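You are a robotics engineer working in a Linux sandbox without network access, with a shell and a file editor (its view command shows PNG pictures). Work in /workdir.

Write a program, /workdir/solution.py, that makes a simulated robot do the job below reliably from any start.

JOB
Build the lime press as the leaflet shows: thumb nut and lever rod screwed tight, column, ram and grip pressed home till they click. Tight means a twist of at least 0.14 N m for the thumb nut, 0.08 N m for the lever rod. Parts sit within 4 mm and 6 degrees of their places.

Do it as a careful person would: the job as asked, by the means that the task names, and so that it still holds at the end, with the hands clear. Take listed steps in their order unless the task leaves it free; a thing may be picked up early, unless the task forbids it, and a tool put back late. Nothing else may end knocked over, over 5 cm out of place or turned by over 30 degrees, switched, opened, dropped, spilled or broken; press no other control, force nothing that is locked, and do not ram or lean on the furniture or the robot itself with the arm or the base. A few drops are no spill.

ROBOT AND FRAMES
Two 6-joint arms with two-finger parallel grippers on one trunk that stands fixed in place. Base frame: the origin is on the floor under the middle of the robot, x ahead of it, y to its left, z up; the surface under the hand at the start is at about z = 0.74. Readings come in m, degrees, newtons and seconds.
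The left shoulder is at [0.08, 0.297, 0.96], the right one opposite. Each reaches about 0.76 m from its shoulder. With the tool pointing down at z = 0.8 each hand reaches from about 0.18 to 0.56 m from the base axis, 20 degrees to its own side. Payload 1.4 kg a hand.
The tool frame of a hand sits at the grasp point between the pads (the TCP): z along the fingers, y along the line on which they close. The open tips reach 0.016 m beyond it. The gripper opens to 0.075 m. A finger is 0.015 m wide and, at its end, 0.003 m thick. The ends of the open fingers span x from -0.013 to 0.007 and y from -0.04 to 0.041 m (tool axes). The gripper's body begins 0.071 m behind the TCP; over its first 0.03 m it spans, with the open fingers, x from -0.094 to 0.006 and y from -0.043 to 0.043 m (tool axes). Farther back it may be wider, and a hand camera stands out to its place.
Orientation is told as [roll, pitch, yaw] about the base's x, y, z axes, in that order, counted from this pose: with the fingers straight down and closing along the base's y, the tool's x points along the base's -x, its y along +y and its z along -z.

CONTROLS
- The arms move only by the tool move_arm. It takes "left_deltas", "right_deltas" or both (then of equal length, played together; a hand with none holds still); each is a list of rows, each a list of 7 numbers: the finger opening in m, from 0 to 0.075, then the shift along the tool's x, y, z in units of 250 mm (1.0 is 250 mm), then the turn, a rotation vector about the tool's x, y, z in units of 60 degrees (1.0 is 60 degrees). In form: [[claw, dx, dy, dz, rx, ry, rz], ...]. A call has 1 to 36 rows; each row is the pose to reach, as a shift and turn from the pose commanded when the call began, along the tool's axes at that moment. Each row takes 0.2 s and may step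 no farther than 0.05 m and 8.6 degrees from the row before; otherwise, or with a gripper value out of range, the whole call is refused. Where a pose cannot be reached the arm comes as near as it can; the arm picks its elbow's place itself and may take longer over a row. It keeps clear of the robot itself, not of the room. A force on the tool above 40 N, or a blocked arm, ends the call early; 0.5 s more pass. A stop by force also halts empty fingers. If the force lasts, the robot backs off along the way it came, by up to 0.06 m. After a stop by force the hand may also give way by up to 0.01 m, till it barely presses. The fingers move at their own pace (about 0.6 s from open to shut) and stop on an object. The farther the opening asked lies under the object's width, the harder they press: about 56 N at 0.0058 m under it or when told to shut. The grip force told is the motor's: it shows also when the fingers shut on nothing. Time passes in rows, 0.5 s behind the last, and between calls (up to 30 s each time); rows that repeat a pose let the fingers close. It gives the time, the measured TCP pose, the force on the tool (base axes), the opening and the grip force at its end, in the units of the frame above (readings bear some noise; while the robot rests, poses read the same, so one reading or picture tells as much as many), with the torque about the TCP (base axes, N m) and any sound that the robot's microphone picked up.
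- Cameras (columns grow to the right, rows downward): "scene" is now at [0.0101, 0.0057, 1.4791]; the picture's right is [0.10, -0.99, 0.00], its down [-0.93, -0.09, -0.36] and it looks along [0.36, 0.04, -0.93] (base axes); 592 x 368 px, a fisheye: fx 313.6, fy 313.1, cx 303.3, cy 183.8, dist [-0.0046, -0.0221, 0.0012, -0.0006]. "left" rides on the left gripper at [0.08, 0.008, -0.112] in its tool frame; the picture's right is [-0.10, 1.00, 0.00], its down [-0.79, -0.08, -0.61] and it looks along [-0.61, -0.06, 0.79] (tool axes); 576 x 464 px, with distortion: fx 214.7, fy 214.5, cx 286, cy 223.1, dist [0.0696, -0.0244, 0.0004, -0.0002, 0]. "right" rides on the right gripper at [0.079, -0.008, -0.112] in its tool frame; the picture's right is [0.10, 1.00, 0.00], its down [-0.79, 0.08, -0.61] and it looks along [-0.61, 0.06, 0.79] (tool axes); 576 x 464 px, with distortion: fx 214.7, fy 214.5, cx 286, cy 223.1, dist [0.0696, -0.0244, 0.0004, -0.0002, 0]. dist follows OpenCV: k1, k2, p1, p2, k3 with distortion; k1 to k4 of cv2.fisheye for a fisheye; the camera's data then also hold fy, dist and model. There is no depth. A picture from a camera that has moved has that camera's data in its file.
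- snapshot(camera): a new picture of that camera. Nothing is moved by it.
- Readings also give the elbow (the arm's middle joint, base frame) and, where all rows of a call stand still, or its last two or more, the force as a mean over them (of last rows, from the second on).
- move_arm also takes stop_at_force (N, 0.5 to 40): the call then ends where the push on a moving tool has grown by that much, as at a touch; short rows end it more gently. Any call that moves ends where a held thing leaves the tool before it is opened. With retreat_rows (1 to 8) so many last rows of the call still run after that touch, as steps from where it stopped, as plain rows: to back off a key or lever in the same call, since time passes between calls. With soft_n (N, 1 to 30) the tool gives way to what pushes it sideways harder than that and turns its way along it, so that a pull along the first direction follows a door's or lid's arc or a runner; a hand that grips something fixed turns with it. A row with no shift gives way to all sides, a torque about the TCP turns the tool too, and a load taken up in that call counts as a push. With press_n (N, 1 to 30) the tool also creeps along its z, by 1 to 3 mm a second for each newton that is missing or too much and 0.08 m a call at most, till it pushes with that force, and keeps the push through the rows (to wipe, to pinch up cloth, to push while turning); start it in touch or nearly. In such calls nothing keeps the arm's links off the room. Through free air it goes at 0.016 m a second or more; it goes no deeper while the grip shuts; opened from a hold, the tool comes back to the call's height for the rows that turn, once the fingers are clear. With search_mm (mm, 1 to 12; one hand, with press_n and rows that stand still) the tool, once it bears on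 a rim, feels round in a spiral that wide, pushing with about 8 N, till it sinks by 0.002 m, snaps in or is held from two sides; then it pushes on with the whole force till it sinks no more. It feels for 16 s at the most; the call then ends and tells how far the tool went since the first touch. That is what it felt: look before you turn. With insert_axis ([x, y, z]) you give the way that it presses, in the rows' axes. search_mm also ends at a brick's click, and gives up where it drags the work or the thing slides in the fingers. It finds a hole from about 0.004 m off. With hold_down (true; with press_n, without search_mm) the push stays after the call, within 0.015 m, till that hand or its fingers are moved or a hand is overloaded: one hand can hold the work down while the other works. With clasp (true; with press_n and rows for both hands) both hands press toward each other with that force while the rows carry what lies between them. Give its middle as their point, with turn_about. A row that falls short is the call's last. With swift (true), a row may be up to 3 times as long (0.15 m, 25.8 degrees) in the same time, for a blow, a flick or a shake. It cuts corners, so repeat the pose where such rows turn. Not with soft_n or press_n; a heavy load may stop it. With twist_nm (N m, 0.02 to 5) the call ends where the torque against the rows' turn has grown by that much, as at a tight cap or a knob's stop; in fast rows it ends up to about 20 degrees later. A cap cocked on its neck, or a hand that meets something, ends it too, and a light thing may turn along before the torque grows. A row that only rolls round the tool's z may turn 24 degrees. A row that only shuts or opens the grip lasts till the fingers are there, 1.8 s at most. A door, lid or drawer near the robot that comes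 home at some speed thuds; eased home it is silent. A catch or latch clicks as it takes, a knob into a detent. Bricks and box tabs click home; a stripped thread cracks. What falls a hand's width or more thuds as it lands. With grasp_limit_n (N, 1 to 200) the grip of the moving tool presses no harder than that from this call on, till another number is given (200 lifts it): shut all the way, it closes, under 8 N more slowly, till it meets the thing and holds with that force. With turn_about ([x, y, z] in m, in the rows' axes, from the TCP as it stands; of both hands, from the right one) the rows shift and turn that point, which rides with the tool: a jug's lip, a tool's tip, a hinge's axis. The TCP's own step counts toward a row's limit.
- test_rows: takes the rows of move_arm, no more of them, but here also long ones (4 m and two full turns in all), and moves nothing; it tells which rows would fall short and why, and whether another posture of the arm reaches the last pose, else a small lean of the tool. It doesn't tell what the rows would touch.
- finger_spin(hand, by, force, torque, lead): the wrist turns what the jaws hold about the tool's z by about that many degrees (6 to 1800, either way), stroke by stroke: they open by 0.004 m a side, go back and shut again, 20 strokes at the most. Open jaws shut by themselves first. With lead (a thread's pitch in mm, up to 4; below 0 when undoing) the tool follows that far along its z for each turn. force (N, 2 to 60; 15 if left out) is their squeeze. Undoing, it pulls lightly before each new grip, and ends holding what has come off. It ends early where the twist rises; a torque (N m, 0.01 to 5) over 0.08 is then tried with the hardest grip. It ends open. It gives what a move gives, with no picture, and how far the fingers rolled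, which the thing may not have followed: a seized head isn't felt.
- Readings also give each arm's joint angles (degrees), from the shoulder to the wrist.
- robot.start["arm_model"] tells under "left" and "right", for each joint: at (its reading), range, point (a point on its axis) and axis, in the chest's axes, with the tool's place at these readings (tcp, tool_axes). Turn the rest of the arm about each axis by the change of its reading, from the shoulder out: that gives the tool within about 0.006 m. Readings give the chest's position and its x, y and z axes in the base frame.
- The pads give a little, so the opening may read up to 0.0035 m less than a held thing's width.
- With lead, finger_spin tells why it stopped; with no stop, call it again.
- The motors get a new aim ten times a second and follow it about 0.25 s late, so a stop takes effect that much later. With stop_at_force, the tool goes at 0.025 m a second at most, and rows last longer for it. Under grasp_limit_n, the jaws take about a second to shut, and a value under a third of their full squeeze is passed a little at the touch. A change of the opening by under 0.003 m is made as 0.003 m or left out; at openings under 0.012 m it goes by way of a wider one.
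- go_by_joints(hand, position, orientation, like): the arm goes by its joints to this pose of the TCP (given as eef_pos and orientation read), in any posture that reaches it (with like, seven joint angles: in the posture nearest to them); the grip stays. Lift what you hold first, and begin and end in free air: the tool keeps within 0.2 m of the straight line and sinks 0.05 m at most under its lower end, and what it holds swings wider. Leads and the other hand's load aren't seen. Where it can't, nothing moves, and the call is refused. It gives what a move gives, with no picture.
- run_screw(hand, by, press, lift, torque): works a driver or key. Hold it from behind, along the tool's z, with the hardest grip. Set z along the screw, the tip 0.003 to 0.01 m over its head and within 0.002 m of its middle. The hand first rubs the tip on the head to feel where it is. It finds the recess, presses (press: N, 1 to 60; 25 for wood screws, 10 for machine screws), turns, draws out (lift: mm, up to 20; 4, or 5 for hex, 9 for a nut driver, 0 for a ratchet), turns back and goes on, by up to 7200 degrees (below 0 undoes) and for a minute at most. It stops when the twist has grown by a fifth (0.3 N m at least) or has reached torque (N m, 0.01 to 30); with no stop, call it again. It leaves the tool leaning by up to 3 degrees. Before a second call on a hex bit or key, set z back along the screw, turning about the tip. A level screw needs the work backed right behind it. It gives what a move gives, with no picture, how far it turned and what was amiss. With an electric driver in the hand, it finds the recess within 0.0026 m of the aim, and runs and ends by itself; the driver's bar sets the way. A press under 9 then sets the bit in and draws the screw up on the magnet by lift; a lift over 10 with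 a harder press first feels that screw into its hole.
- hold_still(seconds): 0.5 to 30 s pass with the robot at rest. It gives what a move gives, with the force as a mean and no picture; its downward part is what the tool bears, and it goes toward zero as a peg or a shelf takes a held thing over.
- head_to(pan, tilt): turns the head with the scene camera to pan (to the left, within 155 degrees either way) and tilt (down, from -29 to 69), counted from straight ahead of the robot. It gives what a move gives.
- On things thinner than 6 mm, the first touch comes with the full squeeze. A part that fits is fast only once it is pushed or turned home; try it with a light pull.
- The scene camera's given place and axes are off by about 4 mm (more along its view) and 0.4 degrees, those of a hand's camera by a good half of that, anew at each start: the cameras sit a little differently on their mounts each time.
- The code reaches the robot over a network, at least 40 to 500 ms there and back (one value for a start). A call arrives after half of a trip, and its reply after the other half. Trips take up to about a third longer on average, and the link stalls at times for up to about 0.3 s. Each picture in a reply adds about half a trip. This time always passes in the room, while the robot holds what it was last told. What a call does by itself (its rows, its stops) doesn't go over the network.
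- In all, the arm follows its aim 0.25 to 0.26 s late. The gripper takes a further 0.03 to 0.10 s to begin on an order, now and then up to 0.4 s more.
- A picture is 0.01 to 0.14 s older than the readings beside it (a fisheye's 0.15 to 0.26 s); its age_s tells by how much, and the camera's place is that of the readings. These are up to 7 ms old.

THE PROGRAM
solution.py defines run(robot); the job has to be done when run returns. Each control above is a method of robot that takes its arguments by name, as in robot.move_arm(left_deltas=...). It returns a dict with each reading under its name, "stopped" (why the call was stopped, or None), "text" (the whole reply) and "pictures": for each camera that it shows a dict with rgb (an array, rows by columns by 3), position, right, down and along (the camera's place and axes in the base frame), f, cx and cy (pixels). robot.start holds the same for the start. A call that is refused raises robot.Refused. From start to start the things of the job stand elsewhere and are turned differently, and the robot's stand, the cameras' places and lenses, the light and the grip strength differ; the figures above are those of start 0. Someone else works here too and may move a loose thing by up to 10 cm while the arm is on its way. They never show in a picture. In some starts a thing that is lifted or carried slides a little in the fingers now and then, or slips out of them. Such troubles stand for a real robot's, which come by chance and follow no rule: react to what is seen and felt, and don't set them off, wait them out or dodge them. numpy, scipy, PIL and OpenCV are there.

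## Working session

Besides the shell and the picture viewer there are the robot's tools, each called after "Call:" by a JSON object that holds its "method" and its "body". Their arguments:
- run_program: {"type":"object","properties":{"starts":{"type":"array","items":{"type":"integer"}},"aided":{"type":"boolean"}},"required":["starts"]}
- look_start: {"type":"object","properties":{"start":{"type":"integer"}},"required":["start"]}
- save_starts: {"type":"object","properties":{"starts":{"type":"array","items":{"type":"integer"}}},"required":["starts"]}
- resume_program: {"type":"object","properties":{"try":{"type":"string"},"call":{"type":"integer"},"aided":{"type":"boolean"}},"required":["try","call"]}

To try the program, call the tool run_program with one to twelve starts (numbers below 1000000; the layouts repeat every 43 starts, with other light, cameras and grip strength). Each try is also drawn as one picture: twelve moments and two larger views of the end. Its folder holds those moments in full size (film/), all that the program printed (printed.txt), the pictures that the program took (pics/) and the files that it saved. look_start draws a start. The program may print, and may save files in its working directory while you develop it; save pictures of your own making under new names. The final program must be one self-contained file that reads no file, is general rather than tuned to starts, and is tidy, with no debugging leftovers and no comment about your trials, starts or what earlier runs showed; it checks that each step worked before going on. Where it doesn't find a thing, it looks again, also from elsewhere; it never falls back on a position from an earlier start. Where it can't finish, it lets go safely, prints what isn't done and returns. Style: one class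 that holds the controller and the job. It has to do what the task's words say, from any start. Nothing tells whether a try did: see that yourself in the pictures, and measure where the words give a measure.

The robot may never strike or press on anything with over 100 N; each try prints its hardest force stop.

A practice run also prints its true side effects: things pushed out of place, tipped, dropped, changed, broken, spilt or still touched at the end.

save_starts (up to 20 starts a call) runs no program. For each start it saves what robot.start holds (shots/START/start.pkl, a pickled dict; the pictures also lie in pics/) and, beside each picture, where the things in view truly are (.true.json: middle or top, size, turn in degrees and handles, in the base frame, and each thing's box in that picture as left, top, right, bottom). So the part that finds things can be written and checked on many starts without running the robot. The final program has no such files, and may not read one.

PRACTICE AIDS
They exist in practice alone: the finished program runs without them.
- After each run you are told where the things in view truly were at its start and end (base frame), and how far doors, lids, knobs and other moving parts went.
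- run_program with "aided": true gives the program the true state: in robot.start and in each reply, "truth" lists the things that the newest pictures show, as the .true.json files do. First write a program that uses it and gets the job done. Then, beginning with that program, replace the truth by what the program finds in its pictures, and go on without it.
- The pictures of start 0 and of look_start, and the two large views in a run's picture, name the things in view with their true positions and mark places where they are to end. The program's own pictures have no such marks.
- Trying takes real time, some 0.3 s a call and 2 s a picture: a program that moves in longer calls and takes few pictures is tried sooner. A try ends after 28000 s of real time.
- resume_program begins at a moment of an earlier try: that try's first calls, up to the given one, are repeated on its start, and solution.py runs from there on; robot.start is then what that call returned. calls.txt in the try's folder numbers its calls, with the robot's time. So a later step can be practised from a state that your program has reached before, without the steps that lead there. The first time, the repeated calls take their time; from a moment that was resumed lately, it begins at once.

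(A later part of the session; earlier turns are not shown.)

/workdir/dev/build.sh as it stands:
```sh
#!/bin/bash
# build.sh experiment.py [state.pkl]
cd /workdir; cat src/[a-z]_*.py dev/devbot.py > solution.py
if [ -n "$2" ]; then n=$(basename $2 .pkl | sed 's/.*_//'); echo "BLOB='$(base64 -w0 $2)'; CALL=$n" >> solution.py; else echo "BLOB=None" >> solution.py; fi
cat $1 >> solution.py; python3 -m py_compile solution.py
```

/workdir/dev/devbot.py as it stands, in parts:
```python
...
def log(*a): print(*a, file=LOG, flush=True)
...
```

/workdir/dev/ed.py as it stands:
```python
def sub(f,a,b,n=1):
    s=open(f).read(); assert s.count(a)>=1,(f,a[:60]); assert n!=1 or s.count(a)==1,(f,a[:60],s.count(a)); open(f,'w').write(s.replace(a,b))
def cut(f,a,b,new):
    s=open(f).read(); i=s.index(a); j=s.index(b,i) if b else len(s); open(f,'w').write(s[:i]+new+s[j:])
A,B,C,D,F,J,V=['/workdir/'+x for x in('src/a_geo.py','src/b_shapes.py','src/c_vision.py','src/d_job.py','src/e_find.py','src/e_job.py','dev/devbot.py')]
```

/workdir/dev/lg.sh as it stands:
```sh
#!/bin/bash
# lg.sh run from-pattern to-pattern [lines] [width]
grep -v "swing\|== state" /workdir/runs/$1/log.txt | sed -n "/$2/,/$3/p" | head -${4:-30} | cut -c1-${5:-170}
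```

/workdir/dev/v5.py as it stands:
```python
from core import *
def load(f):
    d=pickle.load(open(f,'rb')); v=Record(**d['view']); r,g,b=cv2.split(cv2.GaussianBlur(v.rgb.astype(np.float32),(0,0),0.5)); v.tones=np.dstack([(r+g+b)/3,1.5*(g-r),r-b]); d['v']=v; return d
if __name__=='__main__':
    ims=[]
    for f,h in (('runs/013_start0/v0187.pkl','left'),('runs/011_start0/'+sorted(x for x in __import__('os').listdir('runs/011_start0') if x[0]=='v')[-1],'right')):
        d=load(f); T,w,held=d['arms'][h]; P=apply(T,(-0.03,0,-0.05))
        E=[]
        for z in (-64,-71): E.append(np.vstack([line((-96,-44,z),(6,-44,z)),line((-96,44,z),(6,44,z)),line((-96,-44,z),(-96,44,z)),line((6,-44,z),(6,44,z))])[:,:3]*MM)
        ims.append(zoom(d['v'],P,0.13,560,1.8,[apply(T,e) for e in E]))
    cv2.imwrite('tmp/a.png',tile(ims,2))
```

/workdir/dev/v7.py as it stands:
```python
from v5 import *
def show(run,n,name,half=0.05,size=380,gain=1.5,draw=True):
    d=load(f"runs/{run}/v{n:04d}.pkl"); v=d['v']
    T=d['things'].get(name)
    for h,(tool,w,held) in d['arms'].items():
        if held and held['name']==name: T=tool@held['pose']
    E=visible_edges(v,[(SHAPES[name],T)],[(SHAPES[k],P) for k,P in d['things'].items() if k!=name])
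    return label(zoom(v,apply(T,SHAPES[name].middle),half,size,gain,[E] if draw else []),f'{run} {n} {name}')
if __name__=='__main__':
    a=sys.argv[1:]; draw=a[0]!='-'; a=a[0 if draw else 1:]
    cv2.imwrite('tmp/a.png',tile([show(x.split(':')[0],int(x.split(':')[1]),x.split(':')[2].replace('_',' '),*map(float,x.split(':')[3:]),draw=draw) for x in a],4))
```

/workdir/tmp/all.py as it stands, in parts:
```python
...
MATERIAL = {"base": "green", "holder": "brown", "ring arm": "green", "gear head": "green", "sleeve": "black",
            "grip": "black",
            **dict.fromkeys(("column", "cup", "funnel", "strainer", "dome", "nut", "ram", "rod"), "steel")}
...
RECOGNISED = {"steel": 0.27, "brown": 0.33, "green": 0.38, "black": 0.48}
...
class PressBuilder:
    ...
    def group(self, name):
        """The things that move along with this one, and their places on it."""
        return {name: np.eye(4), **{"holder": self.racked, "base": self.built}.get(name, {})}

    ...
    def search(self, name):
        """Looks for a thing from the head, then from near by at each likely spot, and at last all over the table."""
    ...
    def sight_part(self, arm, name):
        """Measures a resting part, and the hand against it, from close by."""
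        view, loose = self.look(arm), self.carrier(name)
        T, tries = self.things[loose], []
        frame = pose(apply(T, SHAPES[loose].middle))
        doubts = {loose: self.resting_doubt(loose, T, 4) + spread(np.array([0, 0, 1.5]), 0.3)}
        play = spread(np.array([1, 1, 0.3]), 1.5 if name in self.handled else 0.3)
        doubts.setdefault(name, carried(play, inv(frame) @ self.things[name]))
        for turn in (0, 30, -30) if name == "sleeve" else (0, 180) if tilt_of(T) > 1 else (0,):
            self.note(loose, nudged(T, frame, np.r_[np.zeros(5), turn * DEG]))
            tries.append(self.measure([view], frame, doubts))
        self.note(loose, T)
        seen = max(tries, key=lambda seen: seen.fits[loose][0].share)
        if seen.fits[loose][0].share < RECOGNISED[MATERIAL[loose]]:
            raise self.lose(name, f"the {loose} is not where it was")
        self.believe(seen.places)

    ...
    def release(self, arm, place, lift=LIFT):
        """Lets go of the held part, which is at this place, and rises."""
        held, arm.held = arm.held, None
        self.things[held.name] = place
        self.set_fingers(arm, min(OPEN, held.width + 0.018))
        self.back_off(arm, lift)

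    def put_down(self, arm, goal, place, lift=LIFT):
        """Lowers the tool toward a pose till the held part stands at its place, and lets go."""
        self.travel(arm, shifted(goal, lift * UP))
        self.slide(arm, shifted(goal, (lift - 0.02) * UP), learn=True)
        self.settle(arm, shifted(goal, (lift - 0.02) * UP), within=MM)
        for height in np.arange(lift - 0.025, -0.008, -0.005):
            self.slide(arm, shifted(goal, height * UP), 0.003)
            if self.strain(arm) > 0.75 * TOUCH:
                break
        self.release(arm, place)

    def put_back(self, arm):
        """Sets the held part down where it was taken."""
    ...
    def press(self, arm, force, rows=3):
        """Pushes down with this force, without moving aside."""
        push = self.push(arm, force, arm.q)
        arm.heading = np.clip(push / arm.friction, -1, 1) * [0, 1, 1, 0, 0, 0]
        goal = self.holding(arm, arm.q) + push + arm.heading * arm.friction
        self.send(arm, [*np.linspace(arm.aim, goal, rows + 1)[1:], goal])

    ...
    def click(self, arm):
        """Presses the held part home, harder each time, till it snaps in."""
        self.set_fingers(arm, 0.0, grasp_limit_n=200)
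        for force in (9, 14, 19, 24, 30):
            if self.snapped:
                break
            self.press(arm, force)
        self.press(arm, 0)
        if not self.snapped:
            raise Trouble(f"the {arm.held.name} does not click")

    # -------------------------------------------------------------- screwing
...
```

```bash
cd /workdir/dev && cat > e44.py <<'E'
from ed import *
sub(F,'''        seen = max(tries, key=lambda seen: seen.fits[loose][0].share)
        if seen.fits[loose][0].share < RECOGNISED[MATERIAL[loose]]:
''','''        witness = loose if tries[0].fits[loose][0].count > 60 else name
        seen = max(tries, key=lambda seen: seen.fits[witness][0].share)
        if seen.fits[witness][0].share < RECOGNISED[MATERIAL[witness]]:
''')
sub(J,'''                break
        self.release(arm, place)
''','''                break
        self.press(arm, 0)
        self.release(arm, place)
''')
E
python3 e44.py; cd ..; cat runs/03[0124]_*/log.txt | grep '!!!' | sed 's/!!! trouble [0-9]* //; s/row [0-9]*//; s/left\|right/X/g' | cut -c1-100 | sort | uniq -c | sort -rn; grep -h "part .* \(column\|funnel\|ram\|rod\) " runs/03[0-4]_*/log.txt | grep -o "ho[0-9]*/[0-9]* .*" | awk '{split(substr($1,3),a,"/"); if (a[2]<150 || a[1]<38) print}' | tr '\n' ';'
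```

```text
     18 the X arm cannot reach that far
     14 the X arm fell short: stopped in  (X hand): the held thing X the tool; the commanded pose is now the
      6 the funnel does not show in the hand as it should
      6 the fingers missed the dome
      5 the ring arm is not where it was
      5 the holder is not where it was
      4 the dome is not where it was
      4 the cup is not where it was
      4 neither hand can bring the dome to its place
      3 the strainer is not where it was
      2 the ram does not slide down
      2 the cup does not find its way in
      2 the X arm fell short: stopped in  (X hand): the arm was blocked; the commanded pose is now the measu
      1 the sleeve is not where it was
      1 the nut is not where it was
      1 the grip is not where it was
      1 the gear head is not where it was
      1 the gear head does not sit in its place
      1 the X arm fell short: stopped in  (X hand): the force on the tool passed its limit at 42 N (the read
      1 the X arm fell short: it touched something
      1 no clear way for the X arm
ho59/70 co60/233;ho50/26 co43/111;ho47/85 co48/248;ho53/96 co48/246;ho45/77 co50/238;ho36/412 fu34/122;ho46/121 co43/270;ho37/415 fu40/141;ho63/112 co55/288;ho65/47 co44/160;ho47/44 co49/162;ho0/0 co61/113;ho69/51 co45/158;ho46/136 ro33/110;ho54/117 co51/255;ho75/49 co57/288;ho0/0 co62/206;ho0/0 co56/140;ho0/0 co66/137;ho0/0 co63/205;ho72/77 co60/284;ho0/0 co57/186;ho53/47 co61/163;ho57/144 co41/261;ho37/268 fu38/150;
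```

```bash
cd /workdir; cat runs/03[0124]_*/log.txt | grep -o "heard: [a-z, ]*" | sort | uniq -c; cat > dev/r29.py <<'E'
import re,glob,sys
for run in sorted(glob.glob(f'runs/{sys.argv[1]}')):
    cur=[]
    for l in open(run+'/log.txt'):
        m=re.match(r'   swing (\S+) h (\S+) .* M (\S+) .* w \S+ (.*)',l)
        if m: cur.append((float(m.group(2)),float(m.group(3)),(re.search(r'yaw (\S+)',m.group(4)) or [0,''])[1]))
        if 'swing tight' in l:
            print(run[5:],len(cur),'h %.2f'%cur[-1][0],' '.join('%.0f'%(100*c[1]) for c in cur[-14:])); cur=[]
E
python3 dev/r29.py '034*'
```

```text
    133 heard: snap
      1 heard: thud
034_start20 54 h -0.21 18 17 22 25 19 24 29 30 26 30 32 28 49 51
034_start20 25 h -0.02 1 6 6 10 17 17 15 13 19 17 16 21 29 37
034_start21 98 h -0.85 19 24 27 34 27 29 28 28 32 26 44 29 47 57
034_start21 28 h -0.03 7 7 5 5 11 16 18 15 17 18 18 14 29 33
034_start22 46 h -0.02 11 9 10 13 22 19 23 25 29 29 28 29 54 57
034_start22 22 h -0.02 9 7 5 12 3 6 6 6 13 13 19 21 33 28
034_start23 40 h -0.05 12 22 23 22 21 22 26 32 34 29 30 30 56 59
034_start23 26 h -0.00 7 7 6 13 14 15 17 19 18 20 19 16 32 43
034_start24 38 h -0.01 9 4 7 9 19 20 21 29 29 34 27 34 59 61
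034_start24 24 h -0.02 4 7 8 5 6 12 13 17 16 17 19 23 28 45
034_start25 70 h -0.68 10 18 21 24 22 31 31 28 34 35 35 36 50 78
034_start25 29 h -0.03 6 4 -1 3 7 7 20 22 21 18 20 23 30 32
034_start26 40 h 0.08 9 6 10 14 19 21 24 25 30 28 24 40 62 67
034_start26 31 h -0.02 8 3 3 10 13 15 16 20 16 20 19 25 43 50
034_start27 60 h -0.37 20 24 24 21 33 25 30 29 29 24 33 39 59 54
034_start27 31 h -0.02 14 16 15 16 19 19 19 20 16 24 32 26 38 49
034_start28 53 h -0.30 13 8 16 19 15 22 25 34 32 28 26 39 57 68
034_start28 32 h -0.09 4 5 7 7 13 15 12 14 19 21 19 23 35 32
034_start29 51 h -0.19 15 20 18 21 24 27 29 28 31 26 30 33 45 62
034_start29 24 h -0.02 5 5 4 8 10 9 15 16 14 20 20 20 36 36
034_start30 119 h -1.59 17 23 17 22 26 27 29 31 29 27 30 29 44 52
034_start30 21 h -0.01 5 4 4 5 10 19 15 15 19 21 16 19 35 33
034_start31 68 h -0.33 27 31 28 27 35 38 33 33 23 24 17 10 43 53
034_start31 27 h -0.01 8 7 6 4 12 4 6 8 14 18 19 20 30 37
```

```bash
cd /workdir && dev/build.sh dev/x14.py && rm -rf bak/src_035 && cp -r src bak/src_035 && rm -f runs/02[0-8]_*/v*.pkl
```

```text
(no output)
```

Call:
{"method": "run_program", "body": {"starts": [63,64,65,66,67,68,69,70,71,72,73,74], "aided": true}}

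```text
start 63: the program ran to its end; ended at 2113 s after 894 calls; force stops 0; side effects: none; picture: runs/035_start63/film.png
truly, at the start (base frame, m): juice cup middle [0.303, 0.174, 0.767], turned -34.0 degrees; ring arm middle [0.592, 0.309, 0.757], turned -46.0 degrees; funnel middle [0.525, -0.173, 0.784], turned -100.0 degrees; strainer cone middle [0.407, 0.161, 0.752], turned 91.0 degrees; pressing dome middle [0.403, -0.105, 0.76], turned 21.0 degrees; spacer sleeve middle [0.496, 0.168, 0.759], turned 9.0 degrees; gear head middle [0.346, 0.277, 0.756], turned 59.0 degrees; square column middle [0.536, -0.108, 0.853], turned -100.0 degrees; thumb nut middle [0.323, 0.1, 0.749], turned -98.0 degrees; ram middle [0.515, -0.226, 0.797], turned -100.0 degrees; lever rod middle [0.508, -0.265, 0.803], turned -100.0 degrees; lever grip middle [0.298, -0.314, 0.752], turned -124.0 degrees; press base middle [0.445, 0.03, 0.764], turned -90.0 degrees; parts holder middle [0.524, -0.179, 0.767], turned -100.0 degrees
truly, at the end (base frame, m): juice cup middle [0.419, 0.031, 0.787], turned -104.0 degrees; ring arm middle [0.449, 0.03, 0.856], turned -90.0 degrees; funnel middle [0.421, 0.03, 0.841], turned -135.0 degrees; strainer cone middle [0.42, 0.03, 0.867], turned 116.0 degrees; pressing dome middle [0.421, 0.031, 0.878], turned 23.0 degrees; gear head middle [0.459, 0.019, 0.927], turned -90.0 degrees; square column middle [0.495, 0.03, 0.859], turned -90.0 degrees; thumb nut middle [0.495, 0.03, 0.953], turned -67.0 degrees; ram middle [0.42, 0.031, 0.929], turned -29.0 degrees; lever rod middle [0.453, 0.003, 0.972], turned -134.0 degrees; lever grip middle [0.452, 0.002, 1.006], turned 171.0 degrees; crank middle [0.499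, 0.618, 0.762], turned -82.0 degrees; bearing block middle [0.5, 0.725, 0.752], turned -84.0 degrees
{'column': 'lift', 'cup': 'lift', 'funnel': 'lift', 'strainer': 'carry', 'gear head': 'lift', 'nut': 'lift'}

built 12 troubles 6

start 64: the program ran to its end; ended at 1993 s after 784 calls; force stops 0; side effects: lp lever on the floor; picture: runs/035_start64/film.png
truly, at the start (base frame, m): juice cup middle [0.27, 0.393, 0.767], turned -173.0 degrees; ring arm middle [0.56, 0.354, 0.757], turned -150.0 degrees; funnel middle [0.481, -0.103, 0.784], turned -91.0 degrees; strainer cone middle [0.215, 0.069, 0.752], turned -94.0 degrees; pressing dome middle [0.366, -0.141, 0.76], turned -148.0 degrees; spacer sleeve middle [0.272, 0.324, 0.759], turned -77.0 degrees; gear head middle [0.363, 0.378, 0.756], turned 25.0 degrees; square column middle [0.482, -0.037, 0.853], turned -91.0 degrees; thumb nut middle [0.383, 0.276, 0.749], turned 172.0 degrees; ram middle [0.48, -0.157, 0.797], turned -91.0 degrees; lever rod middle [0.479, -0.197, 0.803], turned -91.0 degrees; lever grip middle [0.375, -0.222, 0.752], turned -4.0 degrees; press base middle [0.395, 0.13, 0.764], turned -90.0 degrees; parts holder middle [0.481, -0.109, 0.767], turned -91.0 degrees
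truly, at the end (base frame, m): juice cup middle [0.369, 0.131, 0.787], turned -115.0 degrees; ring arm middle [0.399, 0.13, 0.856], turned -90.0 degrees; funnel middle [0.371, 0.13, 0.841], turned -148.0 degrees; strainer cone middle [0.371, 0.13, 0.867], turned 122.0 degrees; pressing dome middle [0.372, 0.13, 0.878], turned 152.0 degrees; gear head middle [0.409, 0.119, 0.927], turned -90.0 degrees; thumb nut middle [0.445, 0.13, 0.953], turned -112.0 degrees; ram middle [0.37, 0.13, 0.929], turned -149.0 degrees; lever grip middle [0.375, -0.222, 0.752], turned -4.0 degrees; crank middle [0.449, 0.718, 0.762], turned -82.0 degrees
{'cup': 'carry', 'sleeve': 'lift', 'gear head': 'lift', 'rod': 'lift'}
Giving up, because the fingers missed the rod. Not fitted: rod, grip
built 10 troubles 10

start 65: the program ran to its end; ended at 3135 s after 1084 calls; force stops 0; side effects: none; picture: runs/035_start65/film.png
truly, at the start (base frame, m): juice cup middle [0.269, 0.37, 0.767], turned -59.0 degrees; ring arm middle [0.462, 0.337, 0.757], turned -169.0 degrees; funnel middle [0.458, -0.197, 0.784], turned -96.0 degrees; strainer cone middle [0.211, 0.06, 0.752], turned 166.0 degrees; pressing dome middle [0.278, -0.197, 0.76], turned -14.0 degrees; spacer sleeve middle [0.195, 0.231, 0.759], turned -145.0 degrees; gear head middle [0.466, 0.201, 0.756], turned 94.0 degrees; square column middle [0.466, -0.132, 0.853], turned -96.0 degrees; thumb nut middle [0.342, -0.022, 0.749], turned -27.0 degrees; ram middle [0.452, -0.251, 0.797], turned -96.0 degrees; lever rod middle [0.448, -0.291, 0.803], turned -96.0 degrees; lever grip middle [0.365, -0.203, 0.752], turned 66.0 degrees; press base middle [0.395, 0.08, 0.764], turned -90.0 degrees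; parts holder middle [0.458, -0.203, 0.767], turned -96.0 degrees
truly, at the end (base frame, m): juice cup middle [0.37, 0.081, 0.787], turned -150.0 degrees; ring arm middle [0.399, 0.081, 0.856], turned -90.0 degrees; funnel middle [0.37, 0.081, 0.841], turned -134.0 degrees; strainer cone middle [0.37, 0.08, 0.867], turned 60.0 degrees; pressing dome middle [0.371, 0.081, 0.878], turned -95.0 degrees; spacer sleeve middle [0.445, 0.08, 0.893], turned 0.0 degrees; gear head middle [0.409, 0.07, 0.927], turned -90.0 degrees; square column middle [0.445, 0.08, 0.859], turned 180.0 degrees; thumb nut middle [0.445, 0.08, 0.953], turned -67.0 degrees; ram middle [0.37, 0.081, 0.929], turned 173.0 degrees; lever rod middle [0.403, 0.053, 0.972], turned -109.0 degrees; lever grip middle [0.402, 0.052, 1.006], turned -135.0 degrees; crank middle [0.449, 0.668, 0.762], turned -82.0 degrees; bearing block middle [0.45, 0.775, 0.752], turned -84.0 degrees
{'column': 'lift', 'funnel': 'carry', 'sleeve': 'carry', 'nut': 'lift', 'ram': 'carry'}

built 12 troubles 10

start 66: the program ran to its end; ended at 2005 s after 833 calls; force stops 0; side effects: none; picture: runs/035_start66/film.png
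truly, at the start (base frame, m): juice cup middle [0.237, -0.095, 0.767], turned 176.0 degrees; ring arm middle [0.502, 0.14, 0.757], turned 17.0 degrees; funnel middle [0.42, -0.3, 0.784], turned -102.0 degrees; strainer cone middle [0.332, 0.123, 0.752], turned 86.0 degrees; pressing dome middle [0.579, -0.332, 0.76], turned -119.0 degrees; spacer sleeve middle [0.28, 0.019, 0.759], turned -95.0 degrees; gear head middle [0.382, 0.227, 0.756], turned 1.0 degrees; square column middle [0.434, -0.235, 0.853], turned -102.0 degrees; thumb nut middle [0.542, -0.067, 0.749], turned 0.0 degrees; ram middle [0.409, -0.352, 0.797], turned -102.0 degrees; lever rod middle [0.401, -0.392, 0.803], turned -102.0 degrees; lever grip middle [0.273, -0.211, 0.752], turned -79.0 degrees; press base middle [0.395, -0.07, 0.764], turned -90.0 degrees; parts holder middle [0.419, -0.306, 0.767], turned -102.0 degrees; leaflet middle [0.705, 0.0, 0.873], turned -99.0 degrees
truly, at the end (base frame, m): juice cup middle [0.369, -0.071, 0.787], turned 85.0 degrees; ring arm middle [0.399, -0.07, 0.856], turned -90.0 degrees; strainer cone middle [0.37, -0.07, 0.867], turned 24.0 degrees; pressing dome middle [0.371, -0.069, 0.878], turned -30.0 degrees; spacer sleeve middle [0.445, -0.07, 0.893], turned -90.0 degrees; gear head middle [0.409, -0.081, 0.927], turned -90.0 degrees; square column middle [0.445, -0.07, 0.859], turned -90.0 degrees; thumb nut middle [0.445, -0.07, 0.953], turned 66.0 degrees; ram middle [0.37, -0.069, 0.929], turned -30.0 degrees; lever rod middle [0.403, -0.097, 0.972], turned -115.0 degrees; lever grip middle [0.402, -0.097, 1.007], turned -6.0 degrees; crank middle [0.449, 0.518, 0.762], turned -82.0 degrees; bearing block middle [0.45, 0.625, 0.752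], turned -84.0 degrees; bearing block middle [0.45, 0.68, 0.752], turned -96.0 degrees; parts holder middle [0.419, -0.306, 0.767], turned -102.0 degrees; steel comb middle [0.549, 0.503, 0.781], turned -90.0 degrees
{'cup': 'lift', 'ring arm': 'carry', 'funnel': 'carry', 'nut': 'lift', 'ram': 'lift', 'rod': 'carry', 'grip': 'lift'}

built 12 troubles 8

start 67: the program ran to its end; ended at 1520 s after 513 calls; force stops 0; side effects: lp ram on the floor; picture: runs/035_start67/film.png
truly, at the start (base frame, m): juice cup middle [0.236, 0.178, 0.767], turned 78.0 degrees; ring arm middle [0.458, 0.19, 0.757], turned -82.0 degrees; funnel middle [0.457, -0.182, 0.784], turned -88.0 degrees; strainer cone middle [0.311, 0.346, 0.752], turned -176.0 degrees; pressing dome middle [0.334, -0.247, 0.76], turned 153.0 degrees; spacer sleeve middle [0.207, 0.035, 0.759], turned 169.0 degrees; gear head middle [0.337, 0.216, 0.756], turned 2.0 degrees; square column middle [0.454, -0.116, 0.853], turned -88.0 degrees; thumb nut middle [0.276, -0.09, 0.749], turned 32.0 degrees; ram middle [0.458, -0.236, 0.797], turned -88.0 degrees; lever rod middle [0.46, -0.276, 0.803], turned -88.0 degrees; lever grip middle [0.544, -0.108, 0.752], turned 152.0 degrees; parts holder middle [0.457, -0.188, 0.767], turned -88.0 degrees; press base middle [0.395, 0.03, 0.764], turned -90.0 degrees; crank middle [0.449, 0.618, 0.762], turned -82.0 degrees; steel comb middle [0.549, 0.603, 0.781], turned -90.0 degrees
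truly, at the end (base frame, m): juice cup middle [0.37, 0.031, 0.787], turned 4.0 degrees; ring arm middle [0.399, 0.03, 0.856], turned -90.0 degrees; strainer cone middle [0.369, 0.03, 0.867], turned 93.0 degrees; pressing dome middle [0.37, 0.03, 0.878], turned 63.0 degrees; spacer sleeve middle [0.186, -0.076, 0.753], turned 174.0 degrees; gear head middle [0.337, 0.216, 0.756], turned 2.0 degrees; square column middle [0.445, 0.03, 0.859], turned -90.0 degrees; thumb nut middle [0.276, -0.09, 0.749], turned 32.0 degrees; lever rod middle [0.458, -0.276, 0.803], turned -20.0 degrees; lever grip middle [0.544, -0.108, 0.752], turned 152.0 degrees; parts holder middle [0.456, -0.188, 0.767], turned -88.0 degrees; press base middle [0.395, 0.03, 0.764], turned -90.0 degrees; crank middle [0.449, 0.618, 0.762], turned -82.0 degrees; bearing block middle [0.45, 0.725, 0.752], turned -84.0 degrees; bearing block middle [0.45, 0.78, 0.752], turned -96.0 degrees; leaflet middle [0.704, 0.081, 0.873], turned -97.0 degrees
{'ring arm': 'lift', 'funnel': 'lift', 'strainer': 'carry', 'sleeve': 'lift', 'ram': 'lift', 'rod': 'carry'}
Giving up, because neither hand can bring the sleeve to its place. Not fitted: sleeve, gear head, nut, ram, rod, grip
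built 6 troubles 13

start 68: the program ran to its end; ended at 1843 s after 871 calls; force stops 0; side effects: none; picture: runs/035_start68/film.png
truly, at the start (base frame, m): juice cup middle [0.375, 0.162, 0.767], turned 38.0 degrees; ring arm middle [0.57, 0.238, 0.757], turned 34.0 degrees; funnel middle [0.53, -0.231, 0.784], turned -90.0 degrees; strainer cone middle [0.432, 0.268, 0.752], turned -159.0 degrees; pressing dome middle [0.469, -0.083, 0.76], turned -20.0 degrees; spacer sleeve middle [0.622, 0.13, 0.759], turned 131.0 degrees; gear head middle [0.463, 0.452, 0.756], turned 24.0 degrees; square column middle [0.53, -0.165, 0.853], turned -90.0 degrees; thumb nut middle [0.386, -0.074, 0.749], turned -13.0 degrees; ram middle [0.531, -0.285, 0.797], turned -90.0 degrees; lever rod middle [0.531, -0.325, 0.803], turned -90.0 degrees; lever grip middle [0.33, 0.076, 0.752], turned -53.0 degrees; press base middle [0.495, 0.03, 0.764], turned -90.0 degrees; parts holder middle [0.53, -0.237, 0.767], turned -90.0 degrees
truly, at the end (base frame, m): juice cup middle [0.47, 0.029, 0.787], turned -52.0 degrees; ring arm middle [0.499, 0.029, 0.856], turned -90.0 degrees; funnel middle [0.471, 0.03, 0.841], turned -28.0 degrees; strainer cone middle [0.471, 0.03, 0.867], turned 157.0 degrees; pressing dome middle [0.471, 0.029, 0.878], turned 83.0 degrees; spacer sleeve middle [0.545, 0.029, 0.893], turned 90.0 degrees; gear head middle [0.509, 0.018, 0.927], turned -90.0 degrees; square column middle [0.545, 0.029, 0.859], turned -90.0 degrees; thumb nut middle [0.545, 0.029, 0.953], turned -57.0 degrees; ram middle [0.47, 0.029, 0.929], turned -146.0 degrees; lever rod middle [0.504, 0.002, 0.972], turned -15.0 degrees; lever grip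 middle [0.503, 0.001, 1.007], turned -141.0 degrees
{'ring arm': 'lift', 'strainer': 'lift', 'sleeve': 'carry', 'ram': 'lift'}

built 12 troubles 6

start 69: the program ran to its end; ended at 1634 s after 604 calls; force stops 0; side effects: none; picture: runs/035_start69/film.png
truly, at the start (base frame, m): juice cup middle [0.458, 0.068, 0.767], turned 154.0 degrees; ring arm middle [0.587, 0.09, 0.757], turned -174.0 degrees; funnel middle [0.558, -0.344, 0.784], turned -76.0 degrees; strainer cone middle [0.377, -0.079, 0.752], turned -167.0 degrees; pressing dome middle [0.374, -0.403, 0.76], turned 168.0 degrees; spacer sleeve middle [0.453, -0.186, 0.759], turned 86.0 degrees; gear head middle [0.497, 0.231, 0.756], turned 72.0 degrees; square column middle [0.542, -0.28, 0.853], turned -76.0 degrees; thumb nut middle [0.733, -0.335, 0.749], turned -45.0 degrees; ram middle [0.571, -0.396, 0.797], turned -76.0 degrees; lever rod middle [0.58, -0.435, 0.803], turned -76.0 degrees; lever grip middle [0.445, -0.299, 0.752], turned 129.0 degrees; press base middle [0.545, -0.07, 0.764], turned -90.0 degrees; parts holder middle [0.559, -0.349, 0.767], turned -76.0 degrees
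truly, at the end (base frame, m): juice cup middle [0.519, -0.07, 0.787], turned 64.0 degrees; ring arm middle [0.549, -0.071, 0.856], turned -90.0 degrees; funnel middle [0.52, -0.071, 0.841], turned -14.0 degrees; strainer cone middle [0.52, -0.07, 0.867], turned 98.0 degrees; pressing dome middle [0.52, -0.07, 0.878], turned 168.0 degrees; spacer sleeve middle [0.61, -0.308, 0.759], turned -152.0 degrees; gear head middle [0.497, 0.231, 0.756], turned 72.0 degrees; square column middle [0.595, -0.07, 0.859], turned -90.0 degrees; thumb nut middle [0.733, -0.335, 0.749], turned -45.0 degrees; ram middle [0.57, -0.396, 0.797], turned -80.0 degrees; lever rod middle [0.569, -0.434, 0.803], turned -81.0 degrees; lever grip middle [0.371, 0.095, 0.752], turned 112.0 degrees; press base middle [0.545, -0.07, 0.764], turned -90.0 degrees
{'strainer': 'carry', 'sleeve': 'carry', 'rod': 'carry', 'grip': 'lift'}
Giving up, because the sleeve is not where it was. Not fitted: sleeve, gear head, nut, ram, rod, grip
built 6 troubles 11

start 70: the program ran to its end; ended at 1883 s after 810 calls; force stops 0; side effects: none; picture: runs/035_start70/film.png
truly, at the start (base frame, m): juice cup middle [0.458, 0.093, 0.767], turned -69.0 degrees; ring arm middle [0.532, 0.271, 0.757], turned 81.0 degrees; funnel middle [0.437, -0.3, 0.784], turned -89.0 degrees; strainer cone middle [0.305, 0.118, 0.752], turned -165.0 degrees; pressing dome middle [0.322, -0.209, 0.76], turned -149.0 degrees; spacer sleeve middle [0.391, 0.062, 0.759], turned -20.0 degrees; gear head middle [0.396, 0.239, 0.756], turned 90.0 degrees; square column middle [0.436, -0.234, 0.853], turned -89.0 degrees; thumb nut middle [0.278, -0.074, 0.749], turned -121.0 degrees; ram middle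 [0.438, -0.354, 0.797], turned -89.0 degrees; lever rod middle [0.439, -0.394, 0.803], turned -89.0 degrees; lever grip middle [0.576, -0.145, 0.752], turned 85.0 degrees; press base middle [0.445, -0.07, 0.764], turned -90.0 degrees; parts holder middle [0.437, -0.306, 0.767], turned -89.0 degrees
truly, at the end (base frame, m): juice cup middle [0.42, -0.071, 0.787], turned -144.0 degrees; ring arm middle [0.449, -0.07, 0.856], turned -90.0 degrees; strainer cone middle [0.419, -0.07, 0.867], turned 121.0 degrees; pressing dome middle [0.421, -0.069, 0.878], turned 180.0 degrees; spacer sleeve middle [0.495, -0.07, 0.893], turned 180.0 degrees; gear head middle [0.459, -0.081, 0.927], turned -90.0 degrees; square column middle [0.495, -0.07, 0.859], turned -90.0 degrees; thumb nut middle [0.495, -0.07, 0.953], turned 112.0 degrees; ram middle [0.419, -0.07, 0.929], turned -17.0 degrees; lever rod middle [0.453, -0.097, 0.972], turned -15.0 degrees; lever grip middle [0.452, -0.098, 1.006], turned -148.0 degrees; crank middle [0.499, 0.518, 0.762], turned -82.0 degrees; bearing block middle [0.5, 0.625, 0.752], turned -84.0 degrees; bearing block middle [0.5, 0.68, 0.752], turned -96.0 degrees
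{'strainer': 'lift', 'sleeve': 'lift', 'gear head': 'lift', 'ram': 'lift'}

built 12 troubles 4

start 71: the program ran to its end; ended at 4267 s after 2400 calls; force stops 0; side effects: none; picture: runs/035_start71/film.png
truly, at the start (base frame, m): juice cup middle [0.309, -0.108, 0.767], turned 120.0 degrees; ring arm middle [0.585, 0.187, 0.757], turned 35.0 degrees; funnel middle [0.568, -0.165, 0.784], turned -120.0 degrees; strainer cone middle [0.448, 0.166, 0.752], turned -59.0 degrees; pressing dome middle [0.409, -0.207, 0.76], turned -114.0 degrees; spacer sleeve middle [0.359, 0.067, 0.759], turned -49.0 degrees; gear head middle [0.433, 0.356, 0.756], turned -27.0 degrees; square column middle [0.601, -0.108, 0.853], turned -120.0 degrees; thumb nut middle [0.406, -0.111, 0.749], turned 114.0 degrees; ram middle [0.542, -0.212, 0.797], turned -120.0 degrees; lever rod middle [0.522, -0.247, 0.803], turned -120.0 degrees; lever grip middle [0.459, -0.329, 0.752], turned 56.0 degrees; press base middle [0.495, 0.03, 0.764], turned -90.0 degrees
truly, at the end (base frame, m): juice cup middle [0.469, 0.03, 0.787], turned 16.0 degrees; ring arm middle [0.499, 0.031, 0.856], turned -90.0 degrees; funnel middle [0.471, 0.031, 0.841], turned -122.0 degrees; strainer cone middle [0.47, 0.03, 0.867], turned -25.0 degrees; pressing dome middle [0.471, 0.03, 0.878], turned -54.0 degrees; gear head middle [0.509, 0.02, 0.927], turned -90.0 degrees; thumb nut middle [0.545, 0.03, 0.954], turned -56.0 degrees; ram middle [0.469, 0.03, 0.929], turned -105.0 degrees; lever rod middle [0.504, 0.005, 0.972], turned 171.0 degrees; lever grip middle [0.465, -0.321, 0.752], turned 140.0 degrees; parts holder middle [0.567, -0.172, 0.767], turned -119.0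 degrees; press base middle [0.495, 0.03, 0.764], turned -90.0 degrees; leaflet middle [0.779, 0.006, 0.873], turned -93.0 degrees
{'cup': 'lift', 'ring arm': 'lift', 'funnel': 'carry', 'strainer': 'carry', 'dome': 'lift', 'rod': 'lift', 'grip': 'lift'}
Giving up, because the rod does not get tight. Not fitted: rod, grip
built 10 troubles 15

start 72: the program ran to its end; ended at 1942 s after 780 calls; force stops 0; side effects: none; picture: runs/035_start72/film.png
truly, at the start (base frame, m): juice cup middle [0.466, 0.178, 0.767], turned -166.0 degrees; ring arm middle [0.508, 0.311, 0.757], turned 164.0 degrees; funnel middle [0.564, -0.255, 0.784], turned -91.0 degrees; strainer cone middle [0.341, 0.175, 0.752], turned -90.0 degrees; pressing dome middle [0.282, -0.11, 0.76], turned 158.0 degrees; spacer sleeve middle [0.26, 0.202, 0.759], turned 96.0 degrees; gear head middle [0.372, 0.32, 0.756], turned -109.0 degrees; square column middle [0.565, -0.189, 0.853], turned -91.0 degrees; thumb nut middle [0.254, 0.124, 0.749], turned -103.0 degrees; ram middle [0.562, -0.309, 0.797], turned -91.0 degrees; lever rod middle [0.561, -0.349, 0.803], turned -91.0 degrees; lever grip middle [0.37, -0.112, 0.752], turned -58.0 degrees; press base middle [0.445, 0.03, 0.764], turned -90.0 degrees; parts holder middle [0.563, -0.261, 0.767], turned -91.0 degrees
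truly, at the end (base frame, m): juice cup middle [0.419, 0.03, 0.787], turned 135.0 degrees; ring arm middle [0.449, 0.029, 0.856], turned -89.0 degrees; funnel middle [0.42, 0.029, 0.841], turned -16.0 degrees; strainer cone middle [0.42, 0.029, 0.867], turned -76.0 degrees; pressing dome middle [0.421, 0.03, 0.878], turned 99.0 degrees; spacer sleeve middle [0.495, 0.03, 0.893], turned -179.0 degrees; gear head middle [0.459, 0.019, 0.927], turned -89.0 degrees; square column middle [0.495, 0.03, 0.859], turned -89.0 degrees; thumb nut middle [0.495, 0.03, 0.953], turned 172.0 degrees; ram middle [0.42, 0.029, 0.929], turned -13.0 degrees; lever rod middle [0.454, 0.002, 0.972], turned -89.0 degrees; lever grip middle [0.453, 0.001, 1.006], turned 110.0 degrees; crank middle [0.499, 0.618, 0.762], turned -82.0 degrees; bearing block middle [0.5, 0.725, 0.752], turned -84.0 degrees
{'strainer': 'lift', 'dome': 'lift', 'gear head': 'lift', 'nut': 'lift', 'grip': 'lift'}

built 12 troubles 5

start 73: the program ran to its end; ended at 3565 s after 1579 calls; force stops 0; side effects: none; picture: runs/035_start73/film.png
truly, at the start (base frame, m): juice cup middle [0.26, -0.119, 0.767], turned -47.0 degrees; ring arm middle [0.485, 0.116, 0.757], turned 112.0 degrees; funnel middle [0.507, -0.35, 0.784], turned -87.0 degrees; strainer cone middle [0.34, 0.076, 0.752], turned 167.0 degrees; pressing dome middle [0.405, -0.309, 0.76], turned -145.0 degrees; spacer sleeve middle [0.575, -0.176, 0.759], turned 123.0 degrees; gear head middle [0.473, 0.249, 0.756], turned 72.0 degrees; square column middle [0.504, -0.284, 0.853], turned -87.0 degrees; thumb nut middle [0.59, -0.395, 0.749], turned 53.0 degrees; ram middle [0.51, -0.404, 0.797], turned -87.0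 degrees; lever rod middle [0.512, -0.444, 0.803], turned -87.0 degrees; lever grip middle [0.245, -0.251, 0.752], turned 87.0 degrees; press base middle [0.445, -0.07, 0.764], turned -90.0 degrees; parts holder middle [0.508, -0.356, 0.767], turned -87.0 degrees
truly, at the end (base frame, m): juice cup middle [0.42, -0.071, 0.787], turned -136.0 degrees; ring arm middle [0.449, -0.07, 0.856], turned -90.0 degrees; funnel middle [0.421, -0.071, 0.841], turned -165.0 degrees; strainer cone middle [0.421, -0.07, 0.867], turned 92.0 degrees; pressing dome middle [0.421, -0.07, 0.878], turned -87.0 degrees; gear head middle [0.459, -0.081, 0.927], turned -90.0 degrees; square column middle [0.495, -0.07, 0.859], turned -90.0 degrees; thumb nut middle [0.495, -0.07, 0.953], turned -23.0 degrees; ram middle [0.419, -0.07, 0.929], turned -27.0 degrees; lever rod middle [0.454, -0.097, 0.972], turned 50.0 degrees; lever grip middle [0.453, -0.098, 1.006], turned 137.0 degrees; crank middle [0.499, 0.518, 0.762], turned -82.0 degrees; bearing block middle [0.5, 0.625, 0.752], turned -84.0 degrees; bearing block middle [0.5, 0.68, 0.752], turned -96.0 degrees
{'column': 'lift', 'cup': 'lift', 'sleeve': 'lift', 'gear head': 'lift', 'nut': 'lift', 'ram': 'lift', 'rod': 'carry'}

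built 12 troubles 10

start 74: the program ran to its end; ended at 2254 s after 1027 calls; force stops 0; side effects: none; picture: runs/035_start74/film.png
truly, at the start (base frame, m): juice cup middle [0.33, -0.033, 0.767], turned 22.0 degrees; ring arm middle [0.618, 0.272, 0.757], turned 75.0 degrees; funnel middle [0.568, -0.276, 0.784], turned -89.0 degrees; strainer cone middle [0.472, 0.332, 0.752], turned 158.0 degrees; pressing dome middle [0.306, -0.311, 0.76], turned 171.0 degrees; spacer sleeve middle [0.345, 0.244, 0.759], turned 92.0 degrees; gear head middle [0.427, 0.159, 0.756], turned -160.0 degrees; square column middle [0.567, -0.21, 0.853], turned -89.0 degrees; thumb nut middle [0.335, 0.066, 0.749], turned 145.0 degrees; ram middle [0.569, -0.33, 0.797], turned -89.0 degrees; lever rod middle [0.57, -0.37, 0.803], turned -89.0 degrees; lever grip middle [0.385, -0.339, 0.752], turned -120.0 degrees; press base middle [0.495, -0.02, 0.764], turned -90.0 degrees; parts holder middle [0.568, -0.282, 0.767], turned -89.0 degrees
truly, at the end (base frame, m): juice cup middle [0.469, -0.02, 0.787], turned 141.0 degrees; ring arm middle [0.499, -0.02, 0.856], turned -89.0 degrees; funnel middle [0.471, -0.02, 0.841], turned -30.0 degrees; strainer cone middle [0.47, -0.02, 0.867], turned 98.0 degrees; pressing dome middle [0.471, -0.02, 0.878], turned 32.0 degrees; spacer sleeve middle [0.545, -0.02, 0.893], turned 1.0 degrees; gear head middle [0.509, -0.031, 0.927], turned -89.0 degrees; square column middle [0.545, -0.02, 0.859], turned -89.0 degrees; thumb nut middle [0.545, -0.02, 0.953], turned 100.0 degrees; ram middle [0.47, -0.02, 0.929], turned 1.0 degrees; lever rod middle [0.504, -0.047, 0.972], turned -47.0 degrees; lever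 grip middle [0.503, -0.048, 1.006], turned -8.0 degrees; crank middle [0.549, 0.568, 0.762], turned -82.0 degrees
{'column': 'lift', 'ring arm': 'lift', 'strainer': 'lift', 'dome': 'lift', 'gear head': 'lift', 'rod': 'lift'}

built 12 troubles 8
```

```bash
cd /workdir
dev/lg.sh 035_start71 "--- rod" "fetch only" 30 150; echo; dev/lg.sh 035_start69 "--- sleeve" "fetch only" 14 150; echo;  dev/lg.sh 035_start64 "--- rod" "fetch only" 12 150
```

```text
--- rod  right (0, 45, 0) score 4.1 stop None cpu 0.3 t 1673.7
   part 759 rod error [0.3 -1.4 -1.1] -> [0.7 -1.2 -1.1] P0/0 ho53/249 ro63/110
!!! trouble 771 INJECTED lift rod z 82
   search rod 773 [168.7 36.8 53.9]
   found [0.1 -2.5 -0.0] tilt 90 true tilt 90 rod~0.14 rod~0.24 rod~0.19 rod~0.18 rod~0.08 rod~0.00 rod~0.04 rod~0.03 rod~0.11 rod~0.21
--- rod  right (1, 65, 0) score 3.6 stop None cpu 0.4 t 1797.3
   part 796 rod error [0.1 -2.5 -0.0] -> [6.7 -13.8 -0.7] P71/137 ro43/141 P71/137 ro44/139
--- rod  right (1, 78, 0) score 3.5 stop None cpu 0.4 t 1807.8
   part 799 rod error [6.7 -13.8 -0.7] -> [5.4 -12.9 -1.3] P0/0 ro43/140 P0/0 ro38/132
   HOLD 807 1 rod same [-0.0 -0.2 0.1 0.2 -0.0 -0.8] error [6.1 -13.5 -0.4] 90 ba0/0 ro35/110 worth 0.35
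   HOLD 812 2 rod same [0.2 0.5 0.2 -0.1 -1.1 -0.0] error [0.2 0.1 12.2] 179 ba47/207 ba41/368 ro41/108 ro44/105 ge49/314 ge43/317 worth 0.42
   load 812  est [0.4 3.3 41.9 1.4 -1.3 -0.0] true [-1.0 2.0 29.7] yaw 211 tilt 179 ba47/207 ba41/368 ro41/108 ro44/105 ge49/314 ge43/317 worth 0.42
   HOLD 815 2 rod same [0.1 0.1 -0.1 0.0 -0.3 -0.1] error [-0.4 0.9 12.4] 178 ba44/286 ba41/354 ro39/110 ro42/98 ge45/326 ge43/321 worth 0.36
   load 815  est [0.3 3.7 28.2 0.9 -1.9 0.0] true [-1.0 2.0 15.7] yaw 211 tilt 178 ba44/286 ba41/354 ro39/110 ro42/98 ge45/326 ge43/321 worth 0.36
   probe 826 [-0.9 1.4 11.8 0.2 -1.1 -0.5] F [0.9, -0.4, 1.3] w 0.0152
   stir 827 [-1.1 1.1 11.0 0.3 -1.0 -0.4] F [2.7, 0.1, 1.3] w 0.0152
   HOLD 829 2 rod slid [0.7 -0.1 -0.3 0.1 -2.8 -0.1] error [-0.1 0.9 12.6] 178 ba37/338 ba41/359 ro46/113 ro45/98 ge50/233 ge45/315 worth 0.44
   load 829 touch est [-0.0 3.3 11.4 2.8 -2.3 -0.3] true [-2.0 0.0 -1.3] yaw 210 tilt 178 ba37/338 ba41/359 ro46/113 ro45/98 ge50/233 ge45/315 worth 0
   HOLD 832 2 rod same [0.1 -0.2 -0.0 0.2 0.2 -0.1] error [-0.9 1.4 12.5] 178 ba37/342 ba41/350 ro45/108 ro47/97 ge51/245 ge44/315 worth 0.45
   load 832 touch est [0.4 3.4 11.3 1.2 -2.7 0.5] true [-1.0 1.0 -1.3] yaw 211 tilt 178 ba37/342 ba41/350 ro45/108 ro47/97 ge51/245 ge44/315 worth 0.4
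   stir 834 [-0.1 0.5 11.0 0.2 -1.4 -0.4] F [3.8, 1.1, 1.5] w 0.0152
   HOLD 837 2 rod same [0.3 -0.2 -0.2 0.0 -0.3 -0.1] error [-0.8 0.1 12.3] 178 ba36/363 ba42/349 ro43/109 ro40/89 ge49/245 ge45/316 worth 0.41
   load 837 touch est [0.3 2.4 11.1 1.5 -2.4 0.2] true [-1.0 1.0 -1.3] yaw 211 tilt 178 ba36/363 ba42/349 ro43/109 ro40/89 ge49/245 ge45/316 worth 0.4
   stir 839 [0.3 -0.0 11.3 0.4 -1.7 -0.3] F [2.7, 1.1, 1.2] w 0.0152
   HOLD 842 2 rod same [-0.2 -0.0 -0.1 -0.0 -0.1 0.0] error [-0.8 0.4 12.5] 178 ba38/358 ba42/350 ro43/108 ro42/87 ge48/245 ge46/315 worth 0.42
   load 842 touch est [0.3 2.7 11.3 1.5 -2.5 0.6] true [-1.0 1.0 -1.3] yaw 211 tilt 178 ba38/358 ba42/350 ro43/108 ro42/87 ge48/245 ge46/315 worth 0.4
   stir 844 [1.6 -0.9 11.8 0.3 -1.9 -0.6] F [4.0, 1.1, 0.4] w 0.0152
   HOLD 847 2 rod same [-0.1 -0.1 -1.0 -0.1 3.0 -0.3] error [-0.5 -0.9 12.4] 178 ba36/373 ba42/350 ro50/108 ro40/90 ge49/248 ge45/313 worth 0.43
   load 847 touch est [-0.6 -1.3 11.2 -1.6 -2.2 0.7] true [-2.0 1.0 -1.3] yaw 211 tilt 178 ba36/373 ba42/350 ro50/108 ro40/90 ge49/248 ge45/313 worth 
   stir 849 [0.7 -1.3 11.6 0.5 -1.8 -0.4] F [1.6, 0.5, 0.3] w 0.0152

--- sleeve  right (0, 45, 0) score 4.5 stop None cpu 0.1 t 710.6
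   part 320 sleeve error [0.8 -0.4 -0.1] -> [-0.3 -0.2 -0.8] P50/370 sl66/138 P50/370 sl47/162 P50/370 sl37/162
   >> 329 ['heard: thud']
!!! trouble 330 INJECTED carry sleeve z 239
   search sleeve 332 [-156.3 121.8 -0.8]
   found [4.8 2.3 -6.0] tilt 90 true tilt 113 sleeve~0.30 sleeve~0.15 sleeve~0.18 sleeve~0.28 sleeve~0.22 sleeve~0.25 sleeve~0.20 sleeve~0.29 sleeve~0
--- sleeve  right (0, 120, 0) score 2.5 stop [386.7 82.1 90.0 90.0] cpu 2.0 t 843.8
   part 354 sleeve error [4.8 2.3 -6.0] -> [4.8 2.3 -6.0] P49/414 sl39/102 P49/414 sl31/100 P49/414 sl47/126
!!! trouble 354 the sleeve is not where it was
   search sleeve 354 [4.8 2.3 -6.0]
   found [4.7 1.9 -6.0] tilt 90 true tilt 113 sleeve~0.29 sleeve~0.26 sleeve~0.26 sleeve~0.14 sleeve~0.16 sleeve~0.25 sleeve~0.27 sleeve~0.24 sleeve~0
--- sleeve  right (0, 120, 0) score 2.5 stop [386.7 82.1 90.0 90.0] cpu 1.9 t 905.2
   part 368 sleeve error [4.7 1.9 -6.0] -> [4.7 1.9 -6.0] P47/394 sl39/100 P47/394 sl32/100 P47/394 sl45/126
!!! trouble 368 the sleeve is not where it was

--- rod  right (0, 35, 0) score 4.4 stop None cpu 0.3 t 1366.9
   part 593 rod error [0.4 -1.4 -0.1] -> [1.9 0.2 -0.7] P46/443 ho51/335 ro47/110
   >> 602 ['heard: thud, thud']
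!!! trouble 602 INJECTED lift rod z 85
   search rod 604 [92.9 380.2 794.3]
   found [94.7 380.6 801.1]old tilt 4 true tilt 90 rod~0.00 rod~0.00 rod~0.00 rod~0.11 rod~0.00 rod~0.00 rod~0.00 rod~0.09 rod~0.00 rod~0.22
--- rod  right (0, 35, 0) score 4.6 stop None cpu 0.3 t 1589.2
   part 654 rod error [94.7 380.6 801.1]old -> [94.5 380.4 801.0]old P0/0 ho51/282 ro7/112
!!! trouble 658 the fingers missed the rod
   search holder 660 [0.2 -0.3 -0.7]
   found [-0.1 0.9 -0.0] tilt 0 true tilt 0 holder~0.39 holder~0.39 holder~0.39 holder~0.14 holder~0.40
--- rod  left (0, 45, 0) score 4.6 stop None cpu 0.3 t 1645.2
```

```bash
cd /workdir && export OMP_NUM_THREADS=1 OPENBLAS_NUM_THREADS=1; python3 dev/v7.py 035_start69:354:sleeve:0.06 035_start71:796:rod:0.075 035_start71:799:rod:0.075 035_start71:812:rod:0.075; grep -h "part .* \(rod\|ram\|column\) .*P[0-9/]* [a-z0-9/]* P" runs/03[0-5]*/log.txt | cut -c1-130
```

```text
   part 69 column error [-1.2 -3.9 0.3] -> [0.2 -0.6 0.4] P63/299 co63/236 P63/299 co45/251
   part 93 column error [-2.2 -1.1 0.3] -> [-1.9 0.3 0.2] P0/0 co71/347 P0/0 co53/355
   part 904 ram error [-0.8 -0.5 0.4] -> [-0.7 -1.0 0.3] P57/447 ra52/133 P57/447 ra31/126
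   part 720 ram error [1.3 -1.6 0.4] -> [1.4 -0.4 0.3] P0/0 ra45/130 P0/0 ra25/129
   part 751 ram error [5.2 0.0 0.4] -> [-0.2 -6.9 -0.3] P54/237 ra34/131 P54/237 ra37/131
   part 753 ram error [-0.2 -6.9 -0.3] -> [0.9 -2.4 -0.8] P53/168 ra26/131 P53/168 ra38/133
   part 755 ram error [0.9 -2.4 -0.8] -> [3.4 -11.5 -1.8] P52/104 ra39/126 P52/104 ra42/127
   part 757 ram error [3.4 -11.5 -1.8] -> [2.0 -7.5 -2.7] P57/145 ra31/131 P57/145 ra35/133
   part 759 ram error [2.0 -7.5 -2.7] -> [5.5 -15.2 -3.4] P0/0 ra34/131 P0/0 ra35/131
   part 761 ram error [5.5 -15.2 -3.4] -> [2.8 -9.0 -4.5] P56/127 ra24/131 P56/127 ra38/134
   part 764 ram error [2.8 -9.0 -4.5] -> [3.0 -11.7 -5.1] P45/343 ra39/131 P45/343 ra32/133
   part 785 ram error [-10.8 -8.0 0.4] -> [-0.3 -5.0 0.5] P0/0 ra34/131 P0/0 ra32/133
   part 815 ram error [1.2 -2.9 0.4] -> [1.2 -2.1 0.2] P50/342 ra41/126 P50/342 ra26/127
   part 694 rod error [1.7 -1.1 -0.0] -> [-1.4 -0.5 -0.6] P52/454 ro40/132 P52/454 ro37/137
   part 719 rod error [-0.4 -2.6 0.0] -> [1.3 -15.2 -0.7] P55/379 ro41/139 P55/379 ro42/135
   part 722 rod error [1.3 -15.2 -0.7] -> [1.2 -13.9 -1.2] P63/110 ro50/141 P63/110 ro35/132
   part 865 rod error [-0.1 -1.4 0.0] -> [0.9 -0.7 -0.5] P57/368 ro43/141 P57/368 ro36/133
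   part 70 column error [-0.0 -1.5 0.2] -> [0.9 -0.1 -0.0] P60/319 co68/245 P60/319 co46/267
   part 91 column error [1.2 -1.1 0.3] -> [0.5 0.3 0.2] P0/0 co65/330 P0/0 co51/246
   part 882 ram error [-32.9 94.7 16.2] -> [-33.5 97.9 16.5] P47/257 ra39/128 P45/259 ra38/77
   part 911 ram error [-2.8 11.0 0.4] -> [-4.4 17.2 -2.6] P50/286 ra45/119 P50/286 ra44/107
   part 936 ram error [0.4 -0.1 0.4] -> [0.8 -1.2 -1.0] P59/287 ra50/133 P59/287 ra43/94
   part 796 rod error [0.1 -2.5 -0.0] -> [6.7 -13.8 -0.7] P71/137 ro43/141 P71/137 ro44/139
   part 799 rod error [6.7 -13.8 -0.7] -> [5.4 -12.9 -1.3] P0/0 ro43/140 P0/0 ro38/132
   part 810 rod error [-5.9 -8.9 -0.0] -> [-1.1 -7.2 0.2] P41/481 ro36/133 P41/481 ro33/130
   part 831 rod error [-6.8 -2.1 0.0] -> [-12.4 -8.5 -0.7] P52/205 ro39/140 P52/205 ro42/133
   part 834 rod error [-12.4 -8.5 -0.7] -> [-11.3 -8.3 -1.2] P0/0 ro39/139 P0/0 ro36/132
   part 1279 rod error [-0.4 -1.8 -0.0] -> [0.4 -1.8 -0.5] P50/230 ro45/140 P50/230 ro32/133
```

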